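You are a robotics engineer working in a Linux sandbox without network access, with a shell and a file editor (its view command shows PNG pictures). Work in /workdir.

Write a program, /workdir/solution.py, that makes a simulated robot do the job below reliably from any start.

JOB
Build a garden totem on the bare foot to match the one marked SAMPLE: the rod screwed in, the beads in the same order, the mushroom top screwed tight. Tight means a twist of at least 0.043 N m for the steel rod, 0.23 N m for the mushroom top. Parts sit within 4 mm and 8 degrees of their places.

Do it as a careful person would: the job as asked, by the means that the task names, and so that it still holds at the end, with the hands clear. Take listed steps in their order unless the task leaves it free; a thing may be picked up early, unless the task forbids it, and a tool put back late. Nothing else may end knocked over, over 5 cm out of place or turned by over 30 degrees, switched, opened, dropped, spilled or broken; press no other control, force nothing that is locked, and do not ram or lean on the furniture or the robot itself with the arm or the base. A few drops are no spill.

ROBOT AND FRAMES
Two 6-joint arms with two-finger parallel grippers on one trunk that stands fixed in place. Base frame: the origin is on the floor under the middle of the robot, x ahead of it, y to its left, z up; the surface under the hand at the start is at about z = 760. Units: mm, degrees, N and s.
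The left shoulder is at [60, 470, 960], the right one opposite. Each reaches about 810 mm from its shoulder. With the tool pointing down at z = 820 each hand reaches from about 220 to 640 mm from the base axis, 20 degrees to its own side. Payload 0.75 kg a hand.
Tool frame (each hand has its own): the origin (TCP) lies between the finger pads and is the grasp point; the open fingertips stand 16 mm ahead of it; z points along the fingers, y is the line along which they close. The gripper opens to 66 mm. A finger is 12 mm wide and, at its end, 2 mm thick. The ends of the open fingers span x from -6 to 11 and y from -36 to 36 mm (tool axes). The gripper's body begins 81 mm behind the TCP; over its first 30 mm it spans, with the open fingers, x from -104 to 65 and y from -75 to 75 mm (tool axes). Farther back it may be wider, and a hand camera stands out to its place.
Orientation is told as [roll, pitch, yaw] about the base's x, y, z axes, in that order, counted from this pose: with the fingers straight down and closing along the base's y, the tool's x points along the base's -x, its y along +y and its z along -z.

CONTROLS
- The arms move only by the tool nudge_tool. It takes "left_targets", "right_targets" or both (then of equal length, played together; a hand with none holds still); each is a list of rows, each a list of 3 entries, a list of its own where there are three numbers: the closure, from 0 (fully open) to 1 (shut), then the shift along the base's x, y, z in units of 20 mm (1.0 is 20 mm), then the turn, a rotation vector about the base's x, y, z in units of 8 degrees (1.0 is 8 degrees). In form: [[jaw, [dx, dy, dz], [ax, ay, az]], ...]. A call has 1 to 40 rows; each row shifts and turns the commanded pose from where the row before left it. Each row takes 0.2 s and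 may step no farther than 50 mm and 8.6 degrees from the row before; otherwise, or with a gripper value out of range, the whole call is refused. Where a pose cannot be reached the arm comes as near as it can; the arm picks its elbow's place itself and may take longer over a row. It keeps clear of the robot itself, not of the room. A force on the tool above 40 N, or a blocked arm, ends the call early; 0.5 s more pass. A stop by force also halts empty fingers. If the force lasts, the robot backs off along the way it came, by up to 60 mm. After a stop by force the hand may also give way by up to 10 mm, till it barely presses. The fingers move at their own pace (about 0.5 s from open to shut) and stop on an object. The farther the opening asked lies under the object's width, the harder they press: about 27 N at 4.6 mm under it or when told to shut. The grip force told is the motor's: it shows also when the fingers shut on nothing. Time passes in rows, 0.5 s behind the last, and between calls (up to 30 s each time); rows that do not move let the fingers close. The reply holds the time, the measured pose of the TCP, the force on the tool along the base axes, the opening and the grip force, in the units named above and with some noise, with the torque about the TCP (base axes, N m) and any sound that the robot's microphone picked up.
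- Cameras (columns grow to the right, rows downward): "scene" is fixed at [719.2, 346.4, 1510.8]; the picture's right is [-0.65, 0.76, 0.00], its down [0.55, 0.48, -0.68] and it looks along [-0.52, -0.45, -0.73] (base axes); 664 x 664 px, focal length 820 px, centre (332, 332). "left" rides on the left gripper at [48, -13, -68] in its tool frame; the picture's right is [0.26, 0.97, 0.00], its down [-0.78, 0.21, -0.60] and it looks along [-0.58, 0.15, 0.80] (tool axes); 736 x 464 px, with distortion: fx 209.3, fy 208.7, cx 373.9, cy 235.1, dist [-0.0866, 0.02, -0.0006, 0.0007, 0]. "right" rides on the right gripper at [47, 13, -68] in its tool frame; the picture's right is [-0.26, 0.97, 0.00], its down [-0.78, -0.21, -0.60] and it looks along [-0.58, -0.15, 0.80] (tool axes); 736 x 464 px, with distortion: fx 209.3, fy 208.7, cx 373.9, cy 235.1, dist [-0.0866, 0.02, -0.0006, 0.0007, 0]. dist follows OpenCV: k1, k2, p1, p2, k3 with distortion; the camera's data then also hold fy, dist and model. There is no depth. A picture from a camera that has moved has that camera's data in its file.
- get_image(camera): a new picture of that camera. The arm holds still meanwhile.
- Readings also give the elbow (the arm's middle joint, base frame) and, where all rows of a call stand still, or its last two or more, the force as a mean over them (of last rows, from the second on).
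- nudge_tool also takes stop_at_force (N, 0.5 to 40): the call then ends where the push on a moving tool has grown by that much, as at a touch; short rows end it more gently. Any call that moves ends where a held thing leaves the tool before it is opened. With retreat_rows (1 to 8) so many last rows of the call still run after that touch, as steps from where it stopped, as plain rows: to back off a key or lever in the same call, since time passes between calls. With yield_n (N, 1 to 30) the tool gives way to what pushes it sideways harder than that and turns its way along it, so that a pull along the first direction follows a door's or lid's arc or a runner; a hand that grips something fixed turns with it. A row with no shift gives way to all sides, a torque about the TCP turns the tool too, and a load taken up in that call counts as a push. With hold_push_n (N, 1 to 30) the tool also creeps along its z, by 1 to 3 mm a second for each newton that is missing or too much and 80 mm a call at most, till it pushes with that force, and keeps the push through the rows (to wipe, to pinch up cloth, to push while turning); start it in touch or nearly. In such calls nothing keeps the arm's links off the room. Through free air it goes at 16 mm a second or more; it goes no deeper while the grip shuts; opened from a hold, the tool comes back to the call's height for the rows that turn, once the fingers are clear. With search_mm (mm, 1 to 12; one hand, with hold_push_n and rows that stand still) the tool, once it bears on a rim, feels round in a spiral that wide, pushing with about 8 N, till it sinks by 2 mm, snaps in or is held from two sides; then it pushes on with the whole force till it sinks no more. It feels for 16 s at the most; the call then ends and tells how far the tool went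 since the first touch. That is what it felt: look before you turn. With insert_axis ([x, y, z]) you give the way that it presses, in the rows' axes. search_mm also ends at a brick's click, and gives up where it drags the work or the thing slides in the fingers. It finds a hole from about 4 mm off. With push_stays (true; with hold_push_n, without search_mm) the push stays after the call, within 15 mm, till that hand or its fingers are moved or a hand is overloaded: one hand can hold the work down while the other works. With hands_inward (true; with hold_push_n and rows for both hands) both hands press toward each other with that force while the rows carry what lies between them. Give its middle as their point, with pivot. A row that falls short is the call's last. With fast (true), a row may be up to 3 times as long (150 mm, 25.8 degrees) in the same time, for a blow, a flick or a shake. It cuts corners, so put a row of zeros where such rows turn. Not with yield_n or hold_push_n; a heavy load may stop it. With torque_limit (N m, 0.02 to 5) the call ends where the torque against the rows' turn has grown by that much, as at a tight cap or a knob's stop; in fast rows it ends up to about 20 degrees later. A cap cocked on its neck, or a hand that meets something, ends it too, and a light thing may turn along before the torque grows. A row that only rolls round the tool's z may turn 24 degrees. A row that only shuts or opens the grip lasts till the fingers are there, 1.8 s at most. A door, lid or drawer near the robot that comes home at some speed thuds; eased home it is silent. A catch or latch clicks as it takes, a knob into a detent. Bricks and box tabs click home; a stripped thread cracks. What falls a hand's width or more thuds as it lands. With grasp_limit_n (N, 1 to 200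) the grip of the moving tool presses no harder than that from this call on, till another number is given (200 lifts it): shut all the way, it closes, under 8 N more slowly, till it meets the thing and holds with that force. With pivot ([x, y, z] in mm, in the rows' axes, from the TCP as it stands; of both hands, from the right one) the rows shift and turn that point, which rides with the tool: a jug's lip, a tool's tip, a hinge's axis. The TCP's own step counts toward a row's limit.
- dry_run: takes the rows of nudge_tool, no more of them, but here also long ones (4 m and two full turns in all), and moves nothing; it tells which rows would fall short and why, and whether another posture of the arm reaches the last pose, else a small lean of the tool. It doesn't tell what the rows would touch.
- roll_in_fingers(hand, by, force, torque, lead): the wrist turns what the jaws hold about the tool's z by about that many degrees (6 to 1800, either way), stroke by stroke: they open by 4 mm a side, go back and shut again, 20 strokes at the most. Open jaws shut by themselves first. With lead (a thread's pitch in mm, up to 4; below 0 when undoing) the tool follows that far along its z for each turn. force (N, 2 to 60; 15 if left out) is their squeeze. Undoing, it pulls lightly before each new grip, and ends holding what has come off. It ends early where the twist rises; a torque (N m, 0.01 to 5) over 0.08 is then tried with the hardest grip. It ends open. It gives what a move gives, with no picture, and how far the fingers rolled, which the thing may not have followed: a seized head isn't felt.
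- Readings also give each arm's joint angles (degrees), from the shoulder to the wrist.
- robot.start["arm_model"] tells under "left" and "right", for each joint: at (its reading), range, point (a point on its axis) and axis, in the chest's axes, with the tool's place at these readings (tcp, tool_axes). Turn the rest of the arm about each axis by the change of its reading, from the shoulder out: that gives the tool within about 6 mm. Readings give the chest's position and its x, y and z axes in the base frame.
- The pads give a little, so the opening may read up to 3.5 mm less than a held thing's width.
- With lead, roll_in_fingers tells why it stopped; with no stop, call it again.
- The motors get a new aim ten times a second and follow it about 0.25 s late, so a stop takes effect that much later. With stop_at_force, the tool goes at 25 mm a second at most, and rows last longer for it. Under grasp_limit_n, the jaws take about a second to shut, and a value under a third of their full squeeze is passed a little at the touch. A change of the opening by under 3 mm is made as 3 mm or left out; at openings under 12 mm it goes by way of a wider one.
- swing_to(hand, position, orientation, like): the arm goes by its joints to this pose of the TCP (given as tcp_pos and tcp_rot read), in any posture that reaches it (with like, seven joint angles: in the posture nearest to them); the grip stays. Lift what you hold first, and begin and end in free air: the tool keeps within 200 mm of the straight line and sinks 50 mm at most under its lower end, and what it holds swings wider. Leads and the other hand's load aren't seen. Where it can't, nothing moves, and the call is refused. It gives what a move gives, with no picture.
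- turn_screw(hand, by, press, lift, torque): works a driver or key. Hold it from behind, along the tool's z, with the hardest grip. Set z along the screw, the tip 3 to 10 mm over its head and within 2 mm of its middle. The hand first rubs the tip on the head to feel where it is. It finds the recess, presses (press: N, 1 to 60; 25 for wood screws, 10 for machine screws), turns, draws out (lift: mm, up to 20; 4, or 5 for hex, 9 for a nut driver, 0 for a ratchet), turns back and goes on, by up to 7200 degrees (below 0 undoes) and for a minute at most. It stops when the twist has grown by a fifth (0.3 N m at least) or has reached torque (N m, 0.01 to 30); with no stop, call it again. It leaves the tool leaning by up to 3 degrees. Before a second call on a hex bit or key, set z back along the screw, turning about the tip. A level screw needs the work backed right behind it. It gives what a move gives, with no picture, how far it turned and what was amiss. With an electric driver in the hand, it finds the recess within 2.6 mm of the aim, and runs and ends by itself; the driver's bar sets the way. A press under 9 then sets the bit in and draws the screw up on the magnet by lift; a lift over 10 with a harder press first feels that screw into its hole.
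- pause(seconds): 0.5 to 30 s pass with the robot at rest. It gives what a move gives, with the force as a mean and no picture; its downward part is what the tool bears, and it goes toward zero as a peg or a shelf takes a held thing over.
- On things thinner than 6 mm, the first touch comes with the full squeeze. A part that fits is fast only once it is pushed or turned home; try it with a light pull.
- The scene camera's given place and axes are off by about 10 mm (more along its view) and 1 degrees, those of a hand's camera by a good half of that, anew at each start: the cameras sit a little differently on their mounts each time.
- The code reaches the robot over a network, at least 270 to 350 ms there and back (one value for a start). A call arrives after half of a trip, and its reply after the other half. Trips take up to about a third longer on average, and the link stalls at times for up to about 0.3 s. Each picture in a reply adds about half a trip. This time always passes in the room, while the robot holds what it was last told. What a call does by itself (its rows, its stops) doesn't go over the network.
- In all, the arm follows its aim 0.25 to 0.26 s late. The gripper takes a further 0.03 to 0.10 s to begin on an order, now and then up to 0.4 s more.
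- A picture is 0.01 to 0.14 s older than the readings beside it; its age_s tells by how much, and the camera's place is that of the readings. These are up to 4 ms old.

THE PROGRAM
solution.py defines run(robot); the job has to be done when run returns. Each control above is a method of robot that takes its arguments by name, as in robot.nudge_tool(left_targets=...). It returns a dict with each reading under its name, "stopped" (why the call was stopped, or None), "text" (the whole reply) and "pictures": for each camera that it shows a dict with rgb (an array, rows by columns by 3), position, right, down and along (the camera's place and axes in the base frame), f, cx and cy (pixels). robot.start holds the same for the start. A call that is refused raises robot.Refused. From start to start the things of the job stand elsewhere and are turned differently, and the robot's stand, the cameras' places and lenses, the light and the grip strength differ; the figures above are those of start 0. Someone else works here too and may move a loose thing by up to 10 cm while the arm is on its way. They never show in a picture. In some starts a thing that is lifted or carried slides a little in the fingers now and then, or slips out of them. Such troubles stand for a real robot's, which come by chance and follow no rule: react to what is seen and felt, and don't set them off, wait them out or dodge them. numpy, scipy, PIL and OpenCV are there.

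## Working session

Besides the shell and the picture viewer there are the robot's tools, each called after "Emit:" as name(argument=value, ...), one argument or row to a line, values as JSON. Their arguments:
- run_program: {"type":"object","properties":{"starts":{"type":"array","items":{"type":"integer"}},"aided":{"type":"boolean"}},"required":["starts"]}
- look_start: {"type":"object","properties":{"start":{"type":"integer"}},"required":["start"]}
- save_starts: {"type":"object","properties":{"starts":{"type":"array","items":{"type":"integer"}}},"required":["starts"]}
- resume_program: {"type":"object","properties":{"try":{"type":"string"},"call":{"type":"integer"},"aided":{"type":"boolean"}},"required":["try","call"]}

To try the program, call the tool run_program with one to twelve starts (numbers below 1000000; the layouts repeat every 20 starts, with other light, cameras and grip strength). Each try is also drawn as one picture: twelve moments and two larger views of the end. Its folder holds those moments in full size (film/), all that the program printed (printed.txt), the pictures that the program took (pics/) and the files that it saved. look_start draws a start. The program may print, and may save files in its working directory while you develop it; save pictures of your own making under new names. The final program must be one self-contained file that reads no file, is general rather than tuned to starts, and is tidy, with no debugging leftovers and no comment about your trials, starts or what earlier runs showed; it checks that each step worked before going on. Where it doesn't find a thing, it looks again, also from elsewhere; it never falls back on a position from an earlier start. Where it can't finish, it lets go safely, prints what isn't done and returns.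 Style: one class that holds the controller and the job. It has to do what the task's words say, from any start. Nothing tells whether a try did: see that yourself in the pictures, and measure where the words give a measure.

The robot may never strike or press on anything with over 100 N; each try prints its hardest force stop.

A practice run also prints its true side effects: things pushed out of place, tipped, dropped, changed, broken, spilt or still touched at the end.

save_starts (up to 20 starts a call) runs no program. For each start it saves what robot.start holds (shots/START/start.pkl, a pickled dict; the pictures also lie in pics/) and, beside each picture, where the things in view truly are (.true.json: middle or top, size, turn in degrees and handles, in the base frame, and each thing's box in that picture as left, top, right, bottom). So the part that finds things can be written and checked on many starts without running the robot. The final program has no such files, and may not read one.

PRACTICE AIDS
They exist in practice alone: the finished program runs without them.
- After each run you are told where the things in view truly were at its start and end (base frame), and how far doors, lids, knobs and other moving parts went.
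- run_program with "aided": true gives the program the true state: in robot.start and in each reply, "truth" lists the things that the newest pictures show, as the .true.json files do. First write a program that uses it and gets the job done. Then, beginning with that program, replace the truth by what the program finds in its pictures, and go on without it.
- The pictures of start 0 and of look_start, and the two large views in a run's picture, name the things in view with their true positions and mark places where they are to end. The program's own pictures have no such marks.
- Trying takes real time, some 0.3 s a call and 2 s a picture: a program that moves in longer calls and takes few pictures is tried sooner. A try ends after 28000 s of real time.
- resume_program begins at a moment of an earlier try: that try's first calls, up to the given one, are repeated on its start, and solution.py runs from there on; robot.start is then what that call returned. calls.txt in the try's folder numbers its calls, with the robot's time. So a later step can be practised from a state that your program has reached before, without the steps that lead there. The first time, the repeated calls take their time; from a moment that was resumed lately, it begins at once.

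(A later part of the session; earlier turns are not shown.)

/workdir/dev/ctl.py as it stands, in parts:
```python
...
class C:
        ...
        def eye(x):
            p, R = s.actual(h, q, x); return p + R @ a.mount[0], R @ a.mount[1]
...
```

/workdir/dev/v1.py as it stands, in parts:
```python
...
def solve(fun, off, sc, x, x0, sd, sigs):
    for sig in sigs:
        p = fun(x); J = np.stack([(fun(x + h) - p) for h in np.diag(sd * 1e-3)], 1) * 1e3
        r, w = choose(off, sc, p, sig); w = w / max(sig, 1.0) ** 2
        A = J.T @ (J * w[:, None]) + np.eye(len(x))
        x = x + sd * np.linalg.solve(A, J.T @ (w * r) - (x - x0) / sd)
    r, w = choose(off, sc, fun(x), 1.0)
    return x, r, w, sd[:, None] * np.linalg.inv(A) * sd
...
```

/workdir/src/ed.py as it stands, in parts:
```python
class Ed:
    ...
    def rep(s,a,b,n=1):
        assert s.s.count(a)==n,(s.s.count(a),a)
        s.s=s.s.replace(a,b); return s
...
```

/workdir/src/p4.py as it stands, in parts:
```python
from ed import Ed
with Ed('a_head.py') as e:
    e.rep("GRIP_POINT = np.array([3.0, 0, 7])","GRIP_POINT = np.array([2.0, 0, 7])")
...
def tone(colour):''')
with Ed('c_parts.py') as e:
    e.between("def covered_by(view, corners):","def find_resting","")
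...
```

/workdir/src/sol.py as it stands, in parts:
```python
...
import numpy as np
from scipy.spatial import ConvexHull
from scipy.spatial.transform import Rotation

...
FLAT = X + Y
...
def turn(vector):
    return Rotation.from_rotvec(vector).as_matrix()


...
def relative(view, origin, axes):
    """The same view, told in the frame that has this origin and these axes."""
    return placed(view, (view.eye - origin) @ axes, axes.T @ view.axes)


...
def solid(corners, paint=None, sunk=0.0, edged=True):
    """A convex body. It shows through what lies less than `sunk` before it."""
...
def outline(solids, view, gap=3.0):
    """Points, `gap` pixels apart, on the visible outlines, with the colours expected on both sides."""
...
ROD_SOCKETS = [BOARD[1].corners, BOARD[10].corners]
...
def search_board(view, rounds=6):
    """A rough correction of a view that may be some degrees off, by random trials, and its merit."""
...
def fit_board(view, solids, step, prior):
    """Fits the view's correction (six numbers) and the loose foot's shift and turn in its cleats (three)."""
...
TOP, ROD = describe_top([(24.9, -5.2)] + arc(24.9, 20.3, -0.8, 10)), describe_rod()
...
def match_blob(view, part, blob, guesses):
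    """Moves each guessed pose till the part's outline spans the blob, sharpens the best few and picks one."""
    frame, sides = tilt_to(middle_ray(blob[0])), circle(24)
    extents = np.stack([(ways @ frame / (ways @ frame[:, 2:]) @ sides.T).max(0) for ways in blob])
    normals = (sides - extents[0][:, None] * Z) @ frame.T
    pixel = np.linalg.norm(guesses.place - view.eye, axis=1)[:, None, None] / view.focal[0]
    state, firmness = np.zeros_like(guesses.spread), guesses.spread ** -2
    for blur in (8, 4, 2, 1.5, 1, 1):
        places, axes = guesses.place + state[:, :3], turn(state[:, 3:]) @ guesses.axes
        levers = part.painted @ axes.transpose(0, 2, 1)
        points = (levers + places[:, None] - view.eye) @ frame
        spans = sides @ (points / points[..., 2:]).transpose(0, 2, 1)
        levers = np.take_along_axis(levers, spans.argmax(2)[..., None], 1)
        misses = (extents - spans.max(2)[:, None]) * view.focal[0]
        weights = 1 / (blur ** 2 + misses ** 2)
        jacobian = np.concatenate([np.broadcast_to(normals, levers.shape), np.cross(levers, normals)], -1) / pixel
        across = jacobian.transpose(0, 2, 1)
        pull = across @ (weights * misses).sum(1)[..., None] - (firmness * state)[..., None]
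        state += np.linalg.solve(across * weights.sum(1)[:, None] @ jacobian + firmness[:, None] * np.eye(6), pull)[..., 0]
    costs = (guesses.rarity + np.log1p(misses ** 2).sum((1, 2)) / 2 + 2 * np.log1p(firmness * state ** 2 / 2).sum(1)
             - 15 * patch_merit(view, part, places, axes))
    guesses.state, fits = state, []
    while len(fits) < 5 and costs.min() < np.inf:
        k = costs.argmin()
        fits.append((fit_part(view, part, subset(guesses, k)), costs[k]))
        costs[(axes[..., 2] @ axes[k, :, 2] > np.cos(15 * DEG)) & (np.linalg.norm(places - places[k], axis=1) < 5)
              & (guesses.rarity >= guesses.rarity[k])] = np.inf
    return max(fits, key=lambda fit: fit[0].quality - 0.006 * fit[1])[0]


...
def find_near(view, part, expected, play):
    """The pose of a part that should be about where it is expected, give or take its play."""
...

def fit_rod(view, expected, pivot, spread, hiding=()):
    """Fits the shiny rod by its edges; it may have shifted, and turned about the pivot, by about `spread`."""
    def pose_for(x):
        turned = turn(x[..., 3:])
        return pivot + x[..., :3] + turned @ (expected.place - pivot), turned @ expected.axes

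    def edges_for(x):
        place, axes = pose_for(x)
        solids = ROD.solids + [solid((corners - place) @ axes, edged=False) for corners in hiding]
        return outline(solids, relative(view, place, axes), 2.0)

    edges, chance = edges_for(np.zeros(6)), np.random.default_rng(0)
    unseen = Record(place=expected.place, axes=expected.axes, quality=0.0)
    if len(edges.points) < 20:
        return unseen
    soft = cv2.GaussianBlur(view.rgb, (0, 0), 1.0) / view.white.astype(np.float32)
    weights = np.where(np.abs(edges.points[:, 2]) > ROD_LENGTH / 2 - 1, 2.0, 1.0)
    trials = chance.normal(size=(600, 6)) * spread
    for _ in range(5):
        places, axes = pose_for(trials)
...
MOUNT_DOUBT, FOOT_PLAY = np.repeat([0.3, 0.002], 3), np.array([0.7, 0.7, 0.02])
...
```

```bash
cd /workdir/src; sed -n 1,380p e_job.py
```

```text
# The controller and the job

MODEL_DOUBT = np.r_[np.array([1, 0.7, 0.7, 2, 1.5, 3.5]) * DEG, 25, 25, 1.5, 6 * DEG]
MODEL_DRIFT = np.r_[np.array([0.15, 0.15, 0.2, 0.6, 0.4, 0.6]) * DEG, 0.3, 0.3, 0, 0.05 * DEG]
MOUNT_DOUBT, FOOT_PLAY = np.repeat([0.3, 0.002], 3), np.array([0.7, 0.7, 0.02])
PARKING = {"left": np.array([280.0, 470, 1100]), "right": np.array([280.0, -470, 1100])}
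SEARCH_SPOTS = [(-60, 130), (-60, -130), (40, 0), (-140, 0), (40, 260), (-120, 280), (60, -130), (-120, -280),
                (160, 130), (160, -100), (0, -320), (0, 400)]
BEST_LEAN, PLACING_LEANS, SETTING_LEANS = 25 * DEG, (-22 * DEG, 48 * DEG), (-46 * DEG, 60 * DEG)
GRASP_LEANS = np.array([-150, -135, -120, -105, -90, -75, -60, -40, -20, -10, 0, 10, 18, 25, 32, 40, 47,
                        60, 75, 90, 105, 120, 135, 150, 165, 180]) * DEG
TILT_SLACKS = (0.2, 0.2, 0.3, 0.3, 0.45, 0.45)
BOARD_SEEN = 0.33


class TotemBuilder:
    """Steers both arms by what their cameras see of the board, and builds the totem with them."""

    def __init__(self, robot):
        self.robot, self.reply = robot, robot.start
        self.arms = [Record(hand=hand, model=np.r_[np.zeros(8), BOARD_LEVEL, 0], doubt=np.diag(MODEL_DOUBT ** 2),
                            mount=relative(make_view(robot.start["pictures"][hand]), *read_pose(robot.start, hand)),
                            seen=read_joints(robot.start, hand), command=None, trim=np.zeros(6),
                            opening=FULL_OPENING, white=None, part=None, held=None, parked=False)
                     for hand in SHOULDER]
        self.foot, self.poses = np.zeros(3), {ROD.name: IN_HOLDER}
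        self.last_spots, self.tried, self.order, self.built = {}, [], [], []

    # Moving

    def joints(self, arm):
        return read_joints(self.reply, arm.hand)

    def tool(self, arm):
        return true_pose(arm.hand, arm.model, self.joints(arm))

    def reading(self, arm, name):
        return np.array(self.reply[arm.hand + "_" + name], float)

    def anchor(self, arm):
        """Sets the arm's command to where the arm is, so that the command is known."""
        if arm.command is None:
            q = self.joints(arm)
            command = q + dead_band(q)[0]
            place, axes, _ = forward(arm.hand, command)
            angles = Rotation.from_matrix(axes @ DOWN).as_euler("xyz", degrees=True)
            self.reply = self.robot.swing_to(hand=arm.hand, position=place.tolist(), orientation=angles.tolist(),
                                             like=self.reading(arm, "joint angles").tolist())
            arm.command = command

    def nudge(self, arm, steps, **options):
        jaw = float(np.clip(1 - arm.opening / FULL_OPENING, 0, 1))
        rows = [[jaw, (shift / 20).tolist(), (vector / (8 * DEG)).tolist()] for shift, vector in steps]
        for first in range(0, len(rows), 40):
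            self.reply = self.robot.nudge_tool(**{arm.hand + "_targets": rows[first:first + 40]}, **options)
            cause = self.reply["stopped"]
            if cause:
                arm.command = None
                if arm.part or not ("left the tool" in cause or "torque" in cause):
                    raise RuntimeError(cause)
                return

    def send(self, arm, commands, fast=False, **options):
        """Plays joint commands as rows of tool steps."""
        poses, steps = [forward(arm.hand, q) for q in [arm.command] + commands], []
        for (place, axes, _), (next_place, next_axes, _) in zip(poses, poses[1:]):
            shift, vector = next_place - place, turn_vector(next_axes @ axes.T)
            count = 1 + int(max(np.linalg.norm(shift) / 48, np.linalg.norm(vector) / ((25 if fast else 8.4) * DEG)))
            steps += [(shift / count, vector / count)] * count
        arm.command = commands[-1]
        self.nudge(arm, steps + [np.zeros((2, 3))], fast=fast, **options)

    def steer(self, arm, route, free=True, **options):
        """Leads the joints along a route, allowing for their sag and friction; a free move refines that."""
        self.anchor(arm)
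        q = self.joints(arm)
        middle, half = dead_band(q)
        side, run, commands = np.clip((arm.command - q - middle) / half, -1, 1), np.zeros(6), []
        for step in np.diff([q] + route, axis=0):
            q = q + step
            side, run = np.clip(side + step / (0.04 * DEG), -1, 1), np.where(step * run >= 0, run + step, step)
            middle, half = dead_band(q)
            commands.append(q + middle + side * (half + arm.trim))
        self.send(arm, commands, **options)
        if free and arm.command is not None:
            if np.linalg.norm(forward(arm.hand, q)[0] - self.reading(arm, "tcp_pos")) > 12:
                arm.command = None
                raise RuntimeError("the " + arm.hand + " arm doesn't get where it should")
            short = (q - self.joints(arm)) * (np.abs(run) > DEG)
            short /= max(1, np.abs(short).max() / (0.4 * DEG))
            arm.command = arm.command - 0.45 * short
            arm.trim = np.clip(arm.trim + 0.12 * short * np.sign(run), -0.2 * DEG, 0.3 * DEG)

    def slide(self, arm, place, axes, step=25.0, free=True):
        self.steer(arm, line_between(arm, self.tool(arm), place, axes, step), free)

    def travel(self, arm, place, axes):
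        """Goes to a pose over everything on the table, with the other arm out of the way."""
        for other in self.arms:
            if other is not arm:
                self.park(other)
        arm.parked = False
        self.steer(arm, route_between(arm, self.maps(), self.load_points(arm), self.tool(arm), place, axes))

    def park(self, arm):
        if not arm.parked:
            goal = true_pose(arm.hand, arm.model, inverse(arm.hand, PARKING[arm.hand], DOWN))
            self.steer(arm, route_between(arm, self.maps(), self.load_points(arm), self.tool(arm), **vars(goal)))
            arm.parked = True

    def settle(self, arm, place, axes, point=GRIP_POINT, leeway=0.8, tries=5):
        """Takes out what a move has left over at a point of the tool, with as few joints as will do."""
        scale = 1 / np.array([leeway, leeway, 2, 1.2 * DEG, 1.2 * DEG, 2 * DEG])
        last_way, last_q = np.zeros(6), self.joints(arm)
        for _ in range(tries):
            self.anchor(arm)
            q, tool = self.joints(arm), self.tool(arm)
            miss = scale * np.r_[place + axes @ point - posed(point, tool), turn_vector(axes @ tool.axes.T)]
            if np.linalg.norm(miss) < 1.2:
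                return
            shifts, turns = about_z(-arm.model[9]) @ forward(arm.hand, q + arm.model[:6])[2].reshape(2, 3, 6)
            step = fewest_joints(np.r_[shifts + np.cross(turns.T, axes @ point).T, turns] * scale[:, None], miss)
            if not step.any():
                return
            way, (middle, half) = np.sign(step), dead_band(q)
            command = np.where(way == 0, (arm.command + q + middle) / 2, q + step + middle + way * (half + arm.trim))
            stuck = (way != 0) & (way == last_way) & (np.abs(q - last_q) < 0.06 * DEG)
            last_way, last_q = way, q
            self.send(arm, [np.where(stuck, way * np.maximum(way * command, way * arm.command + JOINT_JERK), command)])

    def sink(self, arm, place, axes, depths):
        """Goes down from a pose to one depth after the other, till something holds the tool back."""
        for depth in depths:
            self.slide(arm, place - Z * depth, axes, free=False)
            short = self.tool(arm).place[2] - place[2] + depth
            if short > 6 or (short > 4 and self.reading(arm, "wrist_force")[2] > 12):
                return

    def set_jaws(self, arm, opening, force=FULL_GRIP):
        arm.opening = opening
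        self.nudge(arm, [np.zeros((2, 3))], grasp_limit_n=force)

    def grips(self, arm, part):
        return max(2 * part.radius - 7, 2) < self.reading(arm, "grip_width") < 2 * part.radius + 2.5

    def maps(self, *without):
        return height_maps([posed(PARTS[name].bulk, pose) for name, pose in self.poses.items() if name not in without])

    def load_points(self, arm):
        points = gripper_points(self.reading(arm, "grip_width"))
        return np.r_[points, posed(arm.part.bulk, arm.held)] if arm.part else points

    # Looking

    def photograph(self, arm):
        return make_view(self.robot.get_image(camera=arm.hand)["pictures"][arm.hand])

    def carried(self, arm):
        """The corners of the fingers and of what they hold, in the board's frame."""
        bodies = list(finger_corners(self.reading(arm, "grip_width"), -45.0))
        bodies += [posed(arm.part.bulk, arm.held)] if arm.part else []
        return [posed(corners, self.tool(arm)) for corners in bodies]

    def align(self, arm, view, model, doubt, rough):
        """The arm's model, its doubt and the view as a fit of the board corrects them, with the fit's quality."""
        def seen_with(model):
            tool = true_pose(arm.hand, model, self.joints(arm))
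            return placed(view, posed(arm.mount.eye, tool), tool.axes @ arm.mount.axes)

        expected, probes = seen_with(model), [seen_with(model + step) for step in np.eye(10) * 1e-4]
        white = measure_white(expected)
        view.white = expected.white = arm.white if white is None else white
        if view.white is None:
            return Record(quality=0.0)
        effect = np.stack([np.r_[probe.eye - expected.eye, turn_vector(probe.axes @ expected.axes.T)] / 1e-4
                           for probe in probes], 1)
        view_doubt, prior = effect @ doubt @ effect.T + np.diag(MOUNT_DOUBT ** 2), np.diag(np.r_[[0] * 6, FOOT_PLAY ** 2])
        prior[:6, :6] = view_doubt
        hiding = self.carried(arm) + [posed(PARTS[name].bulk, pose) for name, pose in self.poses.items()]
        solids = BOARD + [solid(corners, edged=False) for corners in hiding]
        state, covariance, quality = fit_board(expected, solids, search_board(expected)[0] if rough else np.zeros(6), prior)
        gain = doubt @ effect.T @ np.linalg.inv(view_doubt)
        return Record(model=model + gain @ state[:6], doubt=doubt - gain @ (view_doubt - covariance[:6, :6]) @ gain.T,
                      view=shifted(expected, state), foot=state[6:] * FLAT, quality=quality)

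    def lock_on(self, arm, view, boards):
        """Tries rough poses of the board on a view and adopts the best, if the board truly shows there."""
        doubt = np.diag(MODEL_DOUBT ** 2)
        fits = [self.align(arm, view, np.r_[np.zeros(6), board], doubt, True) for board in boards]
        fit = max(fits, key=lambda fit: fit.quality)
        if fit.quality < BOARD_SEEN:
            return False
        fit = self.align(arm, view, fit.model, doubt, False)
        arm.model, arm.doubt, arm.white, arm.seen = fit.model, fit.doubt, fit.view.white, self.joints(arm)
        self.note_parts(arm, fit.view)
        return True

    def look(self, arm):
        """Takes a picture, corrects the arm's model by it and notes where the loose parts lie."""
        view, q = self.photograph(arm), self.joints(arm)
        doubt = arm.doubt + np.diag(MODEL_DRIFT * min(1, 0.15 + 2 * np.abs(q - arm.seen).max())) ** 2
        fit = self.align(arm, view, arm.model, doubt, False)
        if fit.quality < BOARD_SEEN:
            other = self.align(arm, view, arm.model, doubt + np.diag(MODEL_DOUBT ** 2) / 4, True)
            fit = other if other.quality > max(BOARD_SEEN, fit.quality + 0.1) else fit
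        arm.model, arm.doubt, arm.white, arm.seen, self.foot = fit.model, fit.doubt, fit.view.white, q, fit.foot
        fit.view.quality = fit.quality
        self.note_parts(arm, fit.view)
        return fit.view

    def note_parts(self, arm, view):
        sort_colours(view)
        view.found, view.carried = {}, self.carried(arm)
        for name, part in PARTS.items():
            if name not in self.built and part is not arm.part:
                pose = find_loose(view, part, self.poses.get(name))
                if pose:
                    self.poses[name] = view.found[name] = pose

    def find_board(self):
        """Lets each arm's camera find the board, from one place after another."""
        lost, known = list(self.arms), []
        for out, aside, lean in ((400, 190, 10), (470, 190, 25), (330, 260, 0), (450, 330, 20)):
            for arm in lost:
                side = np.sign(SHOULDER[arm.hand][1])
                goal = inverse(arm.hand, np.array([out, side * aside, 1100]), leaning(-side * 30 * DEG, lean * DEG))
                self.steer(arm, list(np.linspace(self.joints(arm), goal, 10)[1:]))
            views = {arm.hand: self.photograph(arm) for arm in lost}
            for arm in lost:
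                arm.mount.rgb = np.maximum(arm.mount.rgb, views[arm.hand].rgb)  # only the fingers stay dark
                arm.mount = find_mount(arm.mount, self.reading(arm, "grip_width"))
            for arm in lost * 2:
                view = views[arm.hand]
                if arm.white is None and self.lock_on(arm, view, known or guess_board_poses(view, 3)):
                    known = [arm.model[6:]]
            lost = [arm for arm in lost if arm.white is None]
            if not lost:
                return
        raise RuntimeError("the board isn't found")

    def view_spot(self, spot, distance, lean, aside=0.0):
        """Looks at a spot from about this distance and lean, with the arm that does so best."""
        maps, choices = self.maps(), []
        for arm in self.arms:
            points = self.load_points(arm)
            for swing, more, farther in itertools.product(np.arange(-60, 61, 20) * DEG, (0, 0.2, 0.4), (0, 60, 130)):
                axes = leaning(heading(spot - shoulder_of(arm)) + aside + swing, lean + more)
                place = spot - axes @ (arm.mount.eye + (distance + farther) * unit(Z - 0.25 * X))
                ease = ease_of(arm, maps, points, [place, place - 30 * Z], axes)
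                if ease is not None:
                    choices.append((ease - abs(swing) / 2 - more - farther / 200 - 0.3 * arm.parked, arm, place, axes))
        if not choices:
            return None
        _, arm, place, axes = max(choices, key=lambda choice: choice[0])
        self.travel(arm, place, axes)
        return self.look(arm)

    def read_sample(self):
        for aside in (0, 0.6, -0.6):
            view = self.view_spot(SAMPLE + 95 * Z, 230, 40 * DEG, aside)
            self.order = view and read_order(view, SAMPLE)
            if self.order:
                return
        raise RuntimeError("the sample's beads can't be made out")

    def find(self, part):
        """Where a part lies; if that isn't known, looks for it from one place after another."""
        near = [self.last_spots[part.name][:2]] if part.name in self.last_spots else []
        for spot in near + SEARCH_SPOTS:
            if part.name in self.poses:
                break
            self.view_spot(np.r_[spot, 0.0], 300, 5 * DEG)
        if part.name not in self.poses:
            raise RuntimeError("the " + part.name + " isn't found")
        return self.poses[part.name]

    def forget(self, part):
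        self.last_spots[part.name] = self.poses.pop(part.name).place

    def look_at_foot(self, arm):
        view = self.look(arm)
        if view.quality < BOARD_SEEN:
            raise RuntimeError("the foot doesn't show where it should")
        return view

    def check_hold(self, arm):
        """Looks how the part sits in the fingers; True if it sits as was thought."""
        view, held = placed(self.look_at_foot(arm), arm.mount.eye, arm.mount.axes), arm.held
        if arm.part is not ROD:  # the camera sees the rod end on; its hold is felt instead
            arm.held = find_held(view, arm.part, held)
        return arm.held is held

    # Planning

    def seat(self, part):
        """The height of a part's middle on the finished totem."""
        if part is ROD:
            return ROD_TIP - ROD_LENGTH / 2
        if part is TOP:
            return ROD_TIP - TOP_LEAD_IN - TOP_THREAD + part.height / 2
        below = itertools.takewhile(lambda bead: bead is not part, self.order)
        return FOOT_HEIGHT + sum(bead.height for bead in below) + part.height / 2

    def plan_placing(self, arm, part, held, maps):
        """The best tool axes that hold a part upright over the foot, with their ease; None if there are none."""
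        lean, upright = upright_grip(part, held)
        if not PLACING_LEANS[0] <= lean <= PLACING_LEANS[1]:
            return None
        seat, points, choices = self.seat(part), gripper_points(opening_for(part)), []
        lowest = seat if part is ROD or part is TOP else release_height(part, held, upright, seat)
        for swing in np.arange(-105, 106, 15) * DEG:
            axes = about_z(heading(-shoulder_of(arm)) + swing) @ upright
            places = [Z * height - axes @ held.place for height in (lowest, part.entry + part.height / 2 + 20)]
            ease = ease_of(arm, maps, points, places, axes)
            if ease is not None:
                choices.append(Record(axes=axes, ease=ease - (lowest - seat) / 100))
        return max(choices, key=lambda choice: choice.ease, default=None)

    def plan_grasp(self, part, pose):
        """The best way to take a part: if possible, one that needs no second grasp and hasn't failed before."""
        maps, totem_maps = self.maps(part.name), self.maps(part.name, *self.built)
        frame, holds = tilt_to(axis_near(part, pose, Z)), []
        for arm, lean in itertools.product(self.arms, GRASP_LEANS):
            held = Record(place=GRIP_POINT - part.grip_level * leaning(0, lean)[2], axes=leaning(0, lean).T)
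            placing, lean = self.plan_placing(arm, part, held, totem_maps), upright_grip(part, held)[0]
            worth = placing.ease if placing else -1 - 3 * abs(lean - np.clip(lean, *SETTING_LEANS))
            if lean > part.least_lean:
                holds.append((arm, held.axes.T, worth - abs(lean - BEST_LEAN) / 3 - 0.1 * arm.parked))
        for count, opening in ((72, opening_for(part)), (360, 2 * part.radius + 7)):
            points, choices = gripper_points(opening), []
            for (arm, hold, worth), way in itertools.product(holds, circle(count)):
                axes = frame @ about_z(heading(way)) @ hold
                grasp = axes[2, 2] < -np.cos(61 * DEG) and abs(axes[2, 1]) < 0.45 and grasp_with(part, pose, axes, maps)
                if grasp:
                    grasp.aloft = within_reach(arm, grasp.place + 140 * (-axes[:, 2] if part is ROD else Z), axes)
                    places = [grasp.place, grasp.place + 25 * grasp.way, grasp.aloft]
                    grasp.arm, grasp.opening, grasp.ease = arm, opening, ease_of(arm, maps, points, places, axes)
                    if grasp.ease is not None:
                        flaws = abs(axes[2, 1]) / 2 + grasp.lack / 50 + 0.3 * times_tried(grasp, self.tried)
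                        choices.append((worth + grasp.ease - flaws, grasp))
            best = max(choices, key=lambda choice: choice[0], default=(0, None))[1]
            if best and best.ease > 0:
                break
        if not best:
            raise RuntimeError("the " + part.name + " can't be reached")
        self.tried.append(best)
        return best

    def plan_strokes(self, part):
        """The arm, and its tool axes in clockwise order, for the widest stroke about the totem's axis."""
        maps, points, choices = self.maps(*self.built), gripper_points(opening_for(part)), []
        spot = Z * (self.seat(part) + part.turning_level + 3)
        for arm, lean in itertools.product(self.arms, np.array([0, 14, 22, 30, 38, 46]) * DEG):
            def free(axes):
                q = joints_for(arm, spot - axes @ TURNING_POINT, axes)
                return in_range(q, -5 * DEG) and headroom(maps[8], arm_points(arm, q, points)).min() > 5

            swings = np.arange(56, -57, -8) if lean else np.arange(120, -121, -20)
            sweep = [leaning(heading(-shoulder_of(arm)) + swing * DEG, lean) for swing in swings]
            for run in [list(run) for passable, run in itertools.groupby(sweep, free) if passable]:
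                angle = (len(run) - 1) * (swings[0] - swings[1]) * DEG
                choices.append(Record(arm=arm, sweep=run, angle=angle, fast=not lean, worth=angle - lean / 2))
        plan = max(choices, key=lambda choice: choice.worth, default=None)
        if not plan or plan.angle < 20 * DEG:
            raise RuntimeError("there is no room to turn the " + part.name)
        return plan

    # Handling the parts

    def approach(self, part, slack):
        """Brings the open fingers round a part, looking on the way; None if it shifts, or tilts by over `slack`."""
        pose = self.find(part)
        grasp = self.plan_grasp(part, pose)
        arm = grasp.arm
        self.set_jaws(arm, grasp.opening)
        if grasp.ease < 0.3 or part is ROD:
            self.travel(arm, grasp.aloft, grasp.axes)
            self.look(arm)
            self.slide(arm, grasp.place + 65 * grasp.way, grasp.axes, 12)
        else:
```

```bash
cd /workdir/src; sed -n 381,900p e_job.py
```

```text
            self.travel(arm, within_reach(arm, grasp.place + 65 * grasp.way, grasp.axes), grasp.axes)
        for height in (25, 0, None):
            view = self.look(arm)
            seen = view.found.get(part.name)
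            if not seen and height != 25 and (part is ROD or colour_share(view, part, pose) > 0.87 - slack / 2):
                seen = pose
            if not seen:
                self.forget(part)
                return None
            before = axis_near(part, pose, Z)
            after, shift = axis_near(part, seen, before), np.linalg.norm(seen.place - pose.place)
            if shift > (12 if height == 25 else 5) or tilt_between(before, after) > slack:
                return None
            axes = turn(np.cross(before, after) * TILT_SLACKS[0] / slack) @ grasp.axes
            pose, grasp = seen, grasp_with(part, seen, axes, self.maps(part.name))
            if not grasp:
                return None
            if height is not None:
                self.slide(arm, grasp.place + height * grasp.way, grasp.axes, 12)
            if height != 25:
                self.settle(arm, grasp.place, grasp.axes, leeway=1.0)
        grasp.arm = arm
        return grasp

    def pick_up(self, part):
        grasp = next(filter(None, (self.approach(part, slack) for slack in TILT_SLACKS)), None)
        if not grasp:
            raise RuntimeError("the " + part.name + " doesn't keep still")
        arm = grasp.arm
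        self.set_jaws(arm, 0)
        self.forget(part)
        if not self.grips(arm, part):
            raise RuntimeError("the grasp missed the " + part.name)
        arm.part, arm.held = part, pinched(grasp.pose, self.tool(arm))
        self.slide(arm, grasp.place + (20 + part.hover) * grasp.way, grasp.axes, 10, free=False)
        return arm

    def let_go(self, arm, clear_at):
        """Opens the fingers where they are and lifts them to this height."""
        part, tool = arm.part, self.tool(arm)
        self.poses[part.name] = Record(place=posed(arm.held.place, tool), axes=tool.axes @ arm.held.axes)
        arm.part = None
        self.set_jaws(arm, opening_for(part))
        self.slide(arm, tool.place * FLAT + Z * clear_at, tool.axes, 15)

    def plan_setting_down(self, arm):
        """The tool's pose that stands the held part on a free and handy spot of the board; the rod is laid down."""
        part, held, maps, choices = arm.part, arm.held, self.maps(), []
        wanted = upright_grip(part, held)[0] - (part is ROD) * np.pi / 2
        leans = np.clip(wanted, *SETTING_LEANS) + np.array([-18, -8, 0, 8, 18]) * DEG
        leans = np.unique(np.clip(leans, *SETTING_LEANS))
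        points = gripper_points(opening_for(part))
        core = posed(np.linspace(-0.4, 0.4, 12)[:, None] * Z * part.height, held)
        ends = np.r_[posed(part.corners, held), points[points[:, 2] > 15] + Z]
        shoulder = min(map(shoulder_of, self.arms), key=np.linalg.norm)
        for spots in free_spots(maps, part.radius):
            for spot, swing, lean in itertools.product(spots, np.arange(-120, 121, 30) * DEG, leans):
                axes = leaning(heading(spot - shoulder_of(arm)) + swing, lean)
                place = spot - axes @ held.place * FLAT + Z * (1 - (ends @ axes[2]).min())
                ease = ease_of(arm, maps, np.r_[points, core], [place, place + 40 * Z], axes)
                if ease is not None:
                    far = max(np.linalg.norm(spot - shoulder) - 580, 0)
                    choices.append((ease - 3 * abs(lean - wanted) - far / 100, place, axes))
            if choices:
                return max(choices, key=lambda choice: choice[0])[1:]
        raise RuntimeError("there is no room to put the " + part.name + " down")

    def set_down(self, arm):
        part, (place, axes) = arm.part, self.plan_setting_down(arm)
        self.travel(arm, place + 30 * Z, axes)
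        self.look(arm)
        self.slide(arm, place + 6 * Z, axes, 12)
        self.sink(arm, place + 6 * Z, axes, (3, 6))
        self.let_go(arm, place[2] + 70)
        self.forget(part)

    def bring_over_foot(self, part):
        """Takes a part and holds it upright a little over its way in; gives the arm and its tool axes."""
        arm = next((arm for arm in self.arms if arm.part is part), None)
        for _ in range(8):
            if not arm or not arm.part:
                arm = self.pick_up(part)
            plan = self.plan_placing(arm, part, arm.held, self.maps(*self.built))
            if not plan:
                self.set_down(arm)
                continue
            self.travel(arm, self.place_over(arm, plan.axes, part.hover), plan.axes)
            if self.check_hold(arm) and (part is not ROD or self.check_length(arm, plan.axes)):
                return arm, plan.axes
        raise RuntimeError("the " + part.name + " can't be held upright")

    def place_over(self, arm, axes, gap):
        """The tool's place that holds the part's lower end this far over its way in."""
        return self.foot + Z * (arm.part.entry + gap) - axes @ lower_end(arm.part, arm.held)

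    def depth_in(self, arm):
        """Looks how far the part's lower end lies under its way in."""
        self.look_at_foot(arm)
        return arm.part.entry - posed(lower_end(arm.part, arm.held), self.tool(arm))[2]

    def check_length(self, arm, axes):
        """Sets the rod on the foot beside the hole, to feel where its end is; True if it hasn't slid far."""
        place = self.place_over(arm, axes, 0) + 12 * unit(axes[:, 1] * FLAT)
        self.sink(arm, place, axes, np.r_[np.arange(-ROD.hover, 0, 4), 0, 2, 4])
        slid = -self.depth_in(arm)
        arm.held = Record(place=arm.held.place - slid * axes[2], axes=arm.held.axes)
        self.slide(arm, self.tool(arm).place + 10 * Z, axes, 5)
        return abs(slid) < 3

    def touch_down(self, arm, axes, depth):
        """Lowers the part on the totem's axis; gives how far its end got into its way in."""
        end = lower_end(arm.part, arm.held)
        self.slide(arm, self.place_over(arm, axes, 4), axes, 8)
        self.look_at_foot(arm)
        self.settle(arm, self.place_over(arm, axes, 4), axes, end, 0.5)
        self.sink(arm, self.place_over(arm, axes, 0), axes, np.arange(-2, depth + 1, 2))
        reached = self.depth_in(arm)
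        if arm.part is ROD and 0.3 < reached < 2:  # caught on the hole's chamfer
            self.settle(arm, self.place_over(arm, axes, -ROD_LEAD_IN), axes, end, 0.5, 3)
            reached = self.depth_in(arm)
        return reached

    def enter(self, part, depth, enough):
        """Feeds a part's lower end into the foot or onto the rod, feeling about if it doesn't go at once."""
        arm, axes = self.bring_over_foot(part)
        held = arm.held
        for arm.held in likely_holds(part, held):
            upright = axes @ held.axes @ arm.held.axes.T
            if self.touch_down(arm, upright, depth) > enough:
                return arm, upright
            arm.held = held
            self.slide(arm, self.tool(arm).place + 20 * Z, upright, 8)
            if not self.check_hold(arm):
                break
        raise RuntimeError("the " + part.name + " doesn't go in")

    def height_on_totem(self, view, part):
        """How far over its seat a part shows on the totem; None if it doesn't show there."""
        middle = upright_at(self.foot + Z * (self.seat(part) + part.thread / 2))
        seen = view and find_standing(view, part, middle, np.array([0.7, 0.7, 4]))
        if not seen or (np.abs(seen.place - middle.place) > [4, 4, 10]).any():
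            return None
        return seen.place[2] - self.seat(part)

    def confirm(self, view, part):
        if self.height_on_totem(view, part) is not None:
            self.poses[part.name] = upright_at(self.foot + Z * (self.seat(part) + part.thread))
            self.built.append(part.name)
        return part.name in self.built

    def add(self, part):
        """Stands the rod in the foot, threads a bead or sets the top on the rod, and sees that it is there."""
        if part.name in self.last_spots and not any(arm.part for arm in self.arms):
            if self.confirm(self.view_spot(Z * self.seat(part), 190, 25 * DEG), part):
                return
            if part.name in self.poses and np.linalg.norm(self.poses[part.name].place[:2]) < 15:
                self.forget(part)
        if part is ROD:
            arm, axes = self.enter(part, ROD_LEAD_IN + 3, 1.6)
        elif part is TOP:
            arm, axes = self.enter(part, TOP_LEAD_IN + 3, 4.0)
        else:
            arm, axes = self.enter(part, 12, 8.0)
            height = release_height(part, arm.held, axes, self.seat(part))
            self.slide(arm, self.foot + Z * height - axes @ arm.held.place, axes, 8, free=False)
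        self.let_go(arm, max(self.seat(part) + part.height / 2 + part.thread, ROD_TIP) + 35)
        if not self.confirm(self.look_at_foot(arm), part):
            raise RuntimeError("the " + part.name + " doesn't show on the totem")

    # Screwing

    def sweep(self, plan, orientations, height, **options):
        """Swings the tool round the totem's axis."""
        route = [joints_for(plan.arm, self.foot + Z * height - axes @ TURNING_POINT, axes) for axes in orientations]
        self.steer(plan.arm, route, fast=plan.fast, **options)

    def stroke(self, plan, part, height, force, push, **limit):
        """Grips at this height, turns clockwise, lets go and turns back; True if the twist ended the turn."""
        arm, axes = plan.arm, plan.sweep[0]
        self.settle(arm, self.foot + Z * height - axes @ TURNING_POINT, axes, TURNING_POINT, 1.3, 3)
        self.set_jaws(arm, 0, force)
        if not self.grips(arm, part):
            raise RuntimeError("the fingers missed the " + part.name)
        self.sweep(plan, plan.sweep[1:], height - push, free=False, **limit)
        tight = "torque" in (self.reply["stopped"] or "")
        self.set_jaws(arm, min(2 * part.radius + 13, FULL_OPENING))
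        reached = np.argmax([(axes * self.tool(arm).axes).sum() for axes in plan.sweep])
        self.sweep(plan, plan.sweep[max(reached - 1, 0)::-1], height)
        return tight

    def spare_thread(self, part):
        """Looks from the side how far a part still stands over its seat."""
        for arm in self.arms:
            if arm.opening < FULL_OPENING:
                self.set_jaws(arm, FULL_OPENING)
        for aside in (0, 0.6, -0.6):
            spare = self.height_on_totem(self.view_spot(Z * (ROD_TIP - 20), 150, 40 * DEG, aside), part)
            if spare is not None:
                return float(np.clip(spare, 0, part.thread))
        raise RuntimeError("the " + part.name + " doesn't show on the totem")

    def begin_strokes(self, plan, part, height):
        """Comes down round the part and looks from both ends of a stroke, with the fingers open."""
        arm, middle = plan.arm, len(plan.sweep) // 2
        axes = plan.sweep[middle]
        self.set_jaws(arm, opening_for(part))
        self.travel(arm, within_reach(arm, self.foot + Z * (height + 55) - axes @ TURNING_POINT, axes), axes)
        self.look_at_foot(arm)
        self.slide(arm, self.foot + Z * height - axes @ TURNING_POINT, axes, 12)
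        self.sweep(plan, plan.sweep[middle::-1], height)
        self.look_at_foot(arm)
        self.sweep(plan, plan.sweep[1:], height)
        self.look_at_foot(arm)
        self.sweep(plan, plan.sweep[-2::-1], height)

    def tighten_rod(self):
        """The rod's small twist drowns in the joints' friction: turns on till it shows home, then some more."""
        plan = self.plan_strokes(ROD)
        for _ in range(4):
            spare = self.spare_thread(ROD)
            home, height = spare < 1.5, self.seat(ROD) + ROD.turning_level + spare
            self.begin_strokes(plan, ROD, height)
            for done in np.arange(0, spare + (2.5 if home else 1), PITCH * plan.angle / (2 * np.pi)):
                self.stroke(plan, ROD, height - min(done, spare), FULL_GRIP, 4 if spare - done > 3 else 1.5)
            if home:
                self.poses[ROD.name] = upright_at(self.foot + Z * self.seat(ROD))
                return
        raise RuntimeError("the rod doesn't go down its thread")

    def tighten_top(self):
        """Turns the top till the twist stops two strokes in a row; grips harder if the fingers slip before."""
        plan, spare = self.plan_strokes(TOP), self.spare_thread(TOP)
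        height, force, stops = self.seat(TOP) + TOP.turning_level + spare, 19.0, 0
        self.begin_strokes(plan, TOP, height)
        for done in np.arange(0, 2 * TOP_THREAD, PITCH * plan.angle / (2 * np.pi)):
            tight = self.stroke(plan, TOP, height - min(done, spare), force, 3 if spare - done > 2 else 1.5,
                                torque_limit=1.3 * TOP_TWIST)
            stops = stops + 1 if tight else 0
            if stops == 2:
                break
            force += done > spare + 1.5
        if self.spare_thread(TOP) > 2 or stops < 2:
            raise RuntimeError("the top doesn't screw tight")

    # The job

    def recover(self):
        """After a trouble: notes what has left the fingers, frees empty ones and lifts the hand."""
        for arm in self.arms:
            if arm.parked:
                continue
            tool = self.tool(arm)
            if arm.part and not self.grips(arm, arm.part):
                self.last_spots[arm.part.name], arm.part = tool.place, None
            if not arm.part:
                self.set_jaws(arm, FULL_OPENING)
            self.slide(arm, tool.place + Z * 30, tool.axes, 10)

    def attempt(self, step, *parts):
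        """Does a step; after a trouble, makes things safe and begins it anew. False if it never works."""
        for earlier in range(6):
            try:
                if earlier:
                    self.recover()
                step(*parts)
                return True
            except Exception as trouble:
                print("Trouble:", trouble)
        return False

    def withdraw(self):
        for arm in self.arms:
            if arm.part:
                self.set_down(arm)
            if arm.white is not None:
                self.park(arm)

    def steps(self):
        yield "finding the board", self.find_board
        yield "reading the sample", self.read_sample
        yield "standing the rod in the foot", self.add, ROD
        yield "screwing the rod tight", self.tighten_rod
        for bead in self.order:
            yield "threading the " + bead.name, self.add, bead
        yield "setting the top on the rod", self.add, TOP
        yield "screwing the top tight", self.tighten_top

    def build(self):
        steps = self.steps()
        for name, *step in steps:
            if not self.attempt(*step):
                print("Not done:", ", ".join([name] + [later[0] for later in steps]))
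                self.attempt(self.recover)
        self.attempt(self.withdraw)


def run(robot):
    TotemBuilder(robot).build()
```

```bash
cd /workdir/src; cat ed.py; cat > e9.py <<'EOF'
from ed import Ed
with Ed('c_parts.py') as e:
    e.rep("""        state += np.linalg.solve(across * weights.sum(1)[:, None] @ jacobian + firmness[:, None] * np.eye(6), pull)[..., 0]
""","""        stiffness = across * weights.sum(1)[:, None] @ jacobian + firmness[:, None] * np.eye(6)
        state += np.linalg.solve(stiffness, pull)[..., 0]
""")
    e.rep('''def fit_rod(view, expected, pivot, spread, hiding=()):
    """Fits the shiny rod by its edges; it may have shifted, and turned about the pivot, by about `spread`."""
    def pose_for(x):
        turned = turn(x[..., 3:])
        return pivot + x[..., :3] + turned @ (expected.place - pivot), turned @ expected.axes

    def edges_for(x):
        place, axes = pose_for(x)
        solids = ROD.solids + [solid((corners - place) @ axes, edged=False) for corners in hiding]
        return outline(solids, relative(view, place, axes), 2.0)

    edges, chance''','''def fit_rod(view, expected, play):
    """Fits the shiny rod by its edges; it may have shifted by its play and may lean a little."""
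    def pose_for(x):
        turned = turn(x[..., 3:])
        return expected.place * FLAT + x[..., :3] + turned @ (expected.place * Z), turned @ expected.axes

    def edges_for(x):
        place, axes = pose_for(x)
        hiding = [solid((corners - place) @ axes, edged=False) for corners in view.carried + ROD_SOCKETS]
        return outline(ROD.solids + hiding, relative(view, place, axes), 2.0)

    spread = np.r_[play, 0.02, 0.02, 0.001]
    edges, chance''')
    e.rep('''    if part is ROD:
        pose = fit_rod(view, expected, expected.place * FLAT, np.r_[play, 0.02, 0.02, 0.001], view.carried + ROD_SOCKETS)
    else:
        pose = find_near(view, part, expected, play)
''','''    pose = fit_rod(view, expected, play) if part is ROD else find_near(view, part, expected, play)
''')
with Ed('e_job.py') as e:
    e.rep("""        view_doubt, prior = effect @ doubt @ effect.T + np.diag(MOUNT_DOUBT ** 2), np.diag(np.r_[[0] * 6, FOOT_PLAY ** 2])
        prior[:6, :6] = view_doubt
""","""        view_doubt = effect @ doubt @ effect.T + np.diag(MOUNT_DOUBT ** 2)
        prior = block_diag(view_doubt, np.diag(FOOT_PLAY ** 2))
""")
    e.rep("""        state, covariance, quality = fit_board(expected, solids, search_board(expected)[0] if rough else np.zeros(6), prior)
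""","""        step = search_board(expected)[0] if rough else np.zeros(6)
        state, covariance, quality = fit_board(expected, solids, step, prior)
""")
with Ed('a_head.py') as e:
    e.rep("from scipy.spatial import ConvexHull\n","from scipy.linalg import block_diag\nfrom scipy.spatial import ConvexHull\n")
EOF
python3 e9.py; awk 'length>120{print FILENAME": "FNR": "$0}' a_head.py b_cam.py c_parts.py d_room.py e_job.py; grep -n "fit_rod" *.py | grep -v "^sol.py\|^e[0-9]" | head; python3 mk.py dev.py; python3 -c "import sol"; cat dev.py
```

```text
class Ed:
    def __init__(s,f): s.f='/workdir/src/'+f; s.s=open(s.f).read()
    def rep(s,a,b,n=1):
        assert s.s.count(a)==n,(s.s.count(a),a)
        s.s=s.s.replace(a,b); return s
    def between(s,a,b,new):
        i=s.s.index(a); j=s.s.index(b,i) if b else len(s.s)
        s.s=s.s[:i]+new+s.s[j:]; return s
    def __enter__(s): return s
    def __exit__(s,t,*a):
        if t is None: open(s.f,'w').write(s.s)
c_parts.py:246:def fit_rod(view, expected, play):
c_parts.py:285:    pose = fit_rod(view, expected, play) if part is ROD else find_near(view, part, expected, play)
p4.py:28:        pose = fit_rod(view, expected, expected.place * FLAT, np.r_[play, 0.02, 0.02, 0.001], view.carried + ROD_SOCKETS)
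p4.py:38:        fits = [fit_rod(view, swung(held, angle), GRIP_POINT, spread, fingers) for angle in np.arange(-32, 33, 8) * DEG]
t17.py:8:    f=fit_rod(w,held,GRIP_POINT,np.array([1,.5,2,.02,.08,.02]),finger_corners(r.opening,-45.))
t21.py:9:        s=fit_rod(w,g,GRIP_POINT,np.array([1,.5,2,.02,.08,.02]),finger_corners(r.opening,-45.))
t26.py:9:    F=[fit_rod(view, swung(held, a), GRIP_POINT, np.array([1, 0.5, 1, 0.02, 0.06, 0.02]), fingers) for a in np.arange(-32,33,8)*DEG]
t34.py:11:        e=upright_at(exp); f=fit_rod(v,e,exp*FLAT,np.r_[play,.012,.012,.001],v.carried+ROD_SOCKETS)
t42.py:41:    f=fit_rod(v,g,g.place,np.array([2,2,.5,.01,.01,.02]),v.carried)
t43.py:9:        f=fit_rod(v,g,g.place,np.array([2,2,.5,.01,.01,.02]),v.carried); g.q=f.quality


# ---- development layer: logging only ----
import pickle, time, traceback, builtins
np.set_printoptions(suppress=True, linewidth=250, precision=1)
LOG = open("log.txt", "w")
STATE = None


class Proxy:
    def __init__(s, robot):
        s.r, s.n, s.truth, s.t, s.start, s.Refused, s.pics = robot, 0, {}, 0.0, robot.start, robot.Refused, 0
        s.note(robot.start)

    def note(s, r):
        for t in r.get("truth", []):
            s.truth[t["name"]] = dict(t, n=s.n)
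        s.t = r.get("t", s.t)

    def __getattr__(s, name):
        def call(**kw):
            r = getattr(s.r, name)(**kw)
            s.n += 1
            s.note(r)
            ex = [l for l in r["text"].split("\n") if not l.startswith(("left_", "right_", "chest", "t:", "taken", "left joints", "right joints", "truth", "stops so far"))]
            if ex:
                say("   #", ex)
            return r
        return call


def say(*a):
    builtins.print("%4d %5.0f" % (PROXY.n, PROXY.t), *a, file=LOG, flush=True)


def print(*a):
    say("PRINT", *a)
    builtins.print(PROXY.n, *a)


def brief(x):
    if isinstance(x, Record):
        if hasattr(x, "name"): return x.name
        if hasattr(x, "hand"): return x.hand
        if hasattr(x, "rgb"): return "view"
        if hasattr(x, "sweep"): return "plan(%s %d)" % (x.arm.hand, x.angle / DEG)
        if hasattr(x, "place"): return "pose(%s z%s%s)" % (x.place, x.axes[:, 2].round(2).tolist(), " q%.2f" % x.quality if hasattr(x, "quality") else "")
        return "rec"
    if isinstance(x, np.ndarray): return str(x) if x.ndim == 1 else "M"
    if isinstance(x, tuple): return "(" + ", ".join(map(brief, x)) + ")"
    if isinstance(x, (float, np.floating)): return "%.2f" % x
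    return str(x)


class Dev(TotemBuilder):
    views = []

    def frame(s):
        T = s.robot.truth
        if "totem board" not in T: return None
        if not hasattr(s, "fr"):
            f = T["totem board"]; B = about_z(np.radians(f["yaw"] + 90))
            s.fr = np.array(f["centre"]) * FLAT + B @ [30, 0, 0] + 770 * Z, B
        return s.fr

    def true(s, name):
        t = s.robot.truth.get(name); fr = s.frame()
        return None if not (t and fr) else Record(p=(np.array(t["centre"]) - fr[0]) @ fr[1], tilt=t.get("tilt", 0), yaw=t.get("yaw", 0), age=s.robot.n - t["n"])

    def tell(s, name):
        t = s.true(name)
        return "-" if not t else "%s t%d y%d%s" % (t.p, t.tilt, t.yaw, " (old)" if t.age else "")

    def look(s, arm):
        t0 = time.process_time(); v = super().look(arm); tool = s.tool(arm)
        out = []
        for name, pose in v.found.items():
            t = s.true(name)
            out.append("%s %s t%d/%s q%.2f" % (name[:2], pose.place - t.p if t else pose.place, np.arccos(min(1, pose.axes[2, 2])) / DEG, t.tilt if t else "?", getattr(pose, 'quality', 1)))
        say("  look", arm.hand, "q%.2f" % v.quality, "at", tool.place, "dq", arm.model[:6] / DEG, "foot", s.foot[:2], "cpu %.1f" % (time.process_time() - t0), "|", "; ".join(out))
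        if arm.part:
            say("     held", arm.part.name, "est", posed(arm.held.place, tool), "t%d" % (np.arccos(abs((tool.axes @ arm.held.axes)[2, 2])) / DEG), "true", s.tell(arm.part.name), "foot", s.tell("bare totem foot"), "w", s.reading(arm, "grip_width"))
        s.views.append(dict(n=s.robot.n, hand=arm.hand, eye=v.eye, axes=v.axes, white=v.white, quality=v.quality, tool=vars(tool), mount=(arm.mount.eye, arm.mount.axes), lens=(v.focal, v.middle, v.dist),
                            opening=float(s.reading(arm, "grip_width")), part=arm.part and arm.part.name, held=arm.part and vars(arm.held), built=list(s.built), foot=s.foot,
                            truth={k: vars(s.true(k)) for k in s.robot.truth if s.true(k)}, poses={k: vars(p) for k, p in s.poses.items()}))
        return v

    def check_hold(s, arm):
        before = arm.held; r = super().check_hold(arm)
        if arm.held is not before:
            say("     hold changed", brief(before), "->", brief(arm.held), "est", posed(arm.held.place, s.tool(arm)))
        return r

    def check_length(s, arm, axes):
        before = arm.held; r = super().check_length(arm, axes)
        say("     length felt", arm.held.place - before.place)
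        return r

    def stroke(s, plan, part, height, force, push, **k):
        y0 = s.true(part.name); r = super().stroke(plan, part, height, force, push, **k); y1 = s.true(part.name)
        say("  stroke h%.1f f%d" % (height, force), r, "Tz %.2f" % s.tz, "turn", y0 and round((y0.yaw - y1.yaw + 30) % 360 - 30), s.tell(part.name), "foot", s.tell("bare totem foot"), "Fz", s.fz)
        return r

    def sweep(s, plan, orientations, height, **k):
        super().sweep(plan, orientations, height, **k)
        if k: s.fz, s.tz = s.reading(plan.arm, "wrist_force"), s.reading(plan.arm, "wrist_torque")[2]

    def plan_grasp(s, part, pose):
        g = super().plan_grasp(part, pose)
        say("  grasp", part.name, g.arm.hand, "pose", brief(pose), "true", s.tell(part.name), "q", joints_for(g.arm, g.place, g.axes) / DEG, "lean %d" % (upright_grip(part, pinched(pose, g))[0] / DEG), "lack %.1f ease %.1f" % (g.lack, g.ease))
        return g

    def sink(s, arm, place, axes, depths):
        s.shorts = []; inner = s.slide
        def slide(a, p, *r, **k):
            inner(a, p, *r, **k); s.shorts.append("%.1f/%d" % (s.tool(a).place[2] - p[2], s.reading(a, "wrist_force")[2]))
        s.slide = slide
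        try: super().sink(arm, place, axes, depths)
        finally: del s.slide; say("     sink", *s.shorts)

    def touch_down(s, arm, axes, depth):
        r = super().touch_down(arm, axes, depth)
        say("  touch got %.1f" % r, "end", posed(lower_end(arm.part, arm.held), s.tool(arm)), "true", s.tell(arm.part.name), "foot", s.tell("bare totem foot"))
        return r

    def set_jaws(s, arm, opening, force=FULL_GRIP):
        super().set_jaws(arm, opening, force)

    def attempt(s, step, *parts):
        s.saved[s.robot.n] = pickle.dumps(dict(arms=[{**vars(a), "part": a.part and a.part.name, "mount": Record(**{**vars(a.mount), "rgb": None})} for a in s.arms], poses=s.poses, built=s.built, foot=s.foot,
                                               last_spots=s.last_spots, order=[b.name for b in s.order or []], fr=s.frame()))
        say("== STEP", step.__name__, *map(brief, parts))
        return super().attempt(step, *parts)


def traced(name):
    inner = getattr(Dev, name)
    def outer(s, *a, **k):
        try:
            r = inner(s, *a, **k)
        except Exception as e:
            say(" ", name, *map(brief, a), "RAISED", e); raise
        part = next((x for x in a if isinstance(x, Record) and hasattr(x, "name")), None)
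        say(" ", name, *map(brief, a), "->", brief(r), "| true " + s.tell(part.name) if part else "")
        return r
    outer.__name__ = name
    setattr(Dev, name, outer)


for _name in ("approach", "pick_up", "height_on_totem", "set_down", "let_go", "spare_thread", "begin_strokes", "recover", "lock_on", "view_spot"):
    traced(_name)


def run(robot):
    global PROXY
    PROXY = Proxy(robot)
    b = Dev.__new__(Dev) if STATE else Dev(PROXY); b.saved = {}
    try:
        if STATE:
            st = pickle.loads(STATE[0]); PROXY.n = STATE[1]; b.robot, b.reply, b.arms = PROXY, PROXY.start, [Record(), Record()]
            for a, d in zip(b.arms, st.pop("arms")):
                vars(a).update(d); a.part = a.part and PARTS[a.part]; a.command = None
            vars(b).update(st); b.order = [PARTS[n] for n in b.order]
            steps = b.steps; b.steps = lambda: itertools.islice(steps(), STATE[2], None)
        b.build()
        say("END", *[(n, b.tell(n)) for n in PARTS])
    except Exception:
        say(traceback.format_exc()); builtins.print(traceback.format_exc()[-600:])
    finally:
        pickle.dump((b.views, b.saved), open("views.pkl", "wb"))
```

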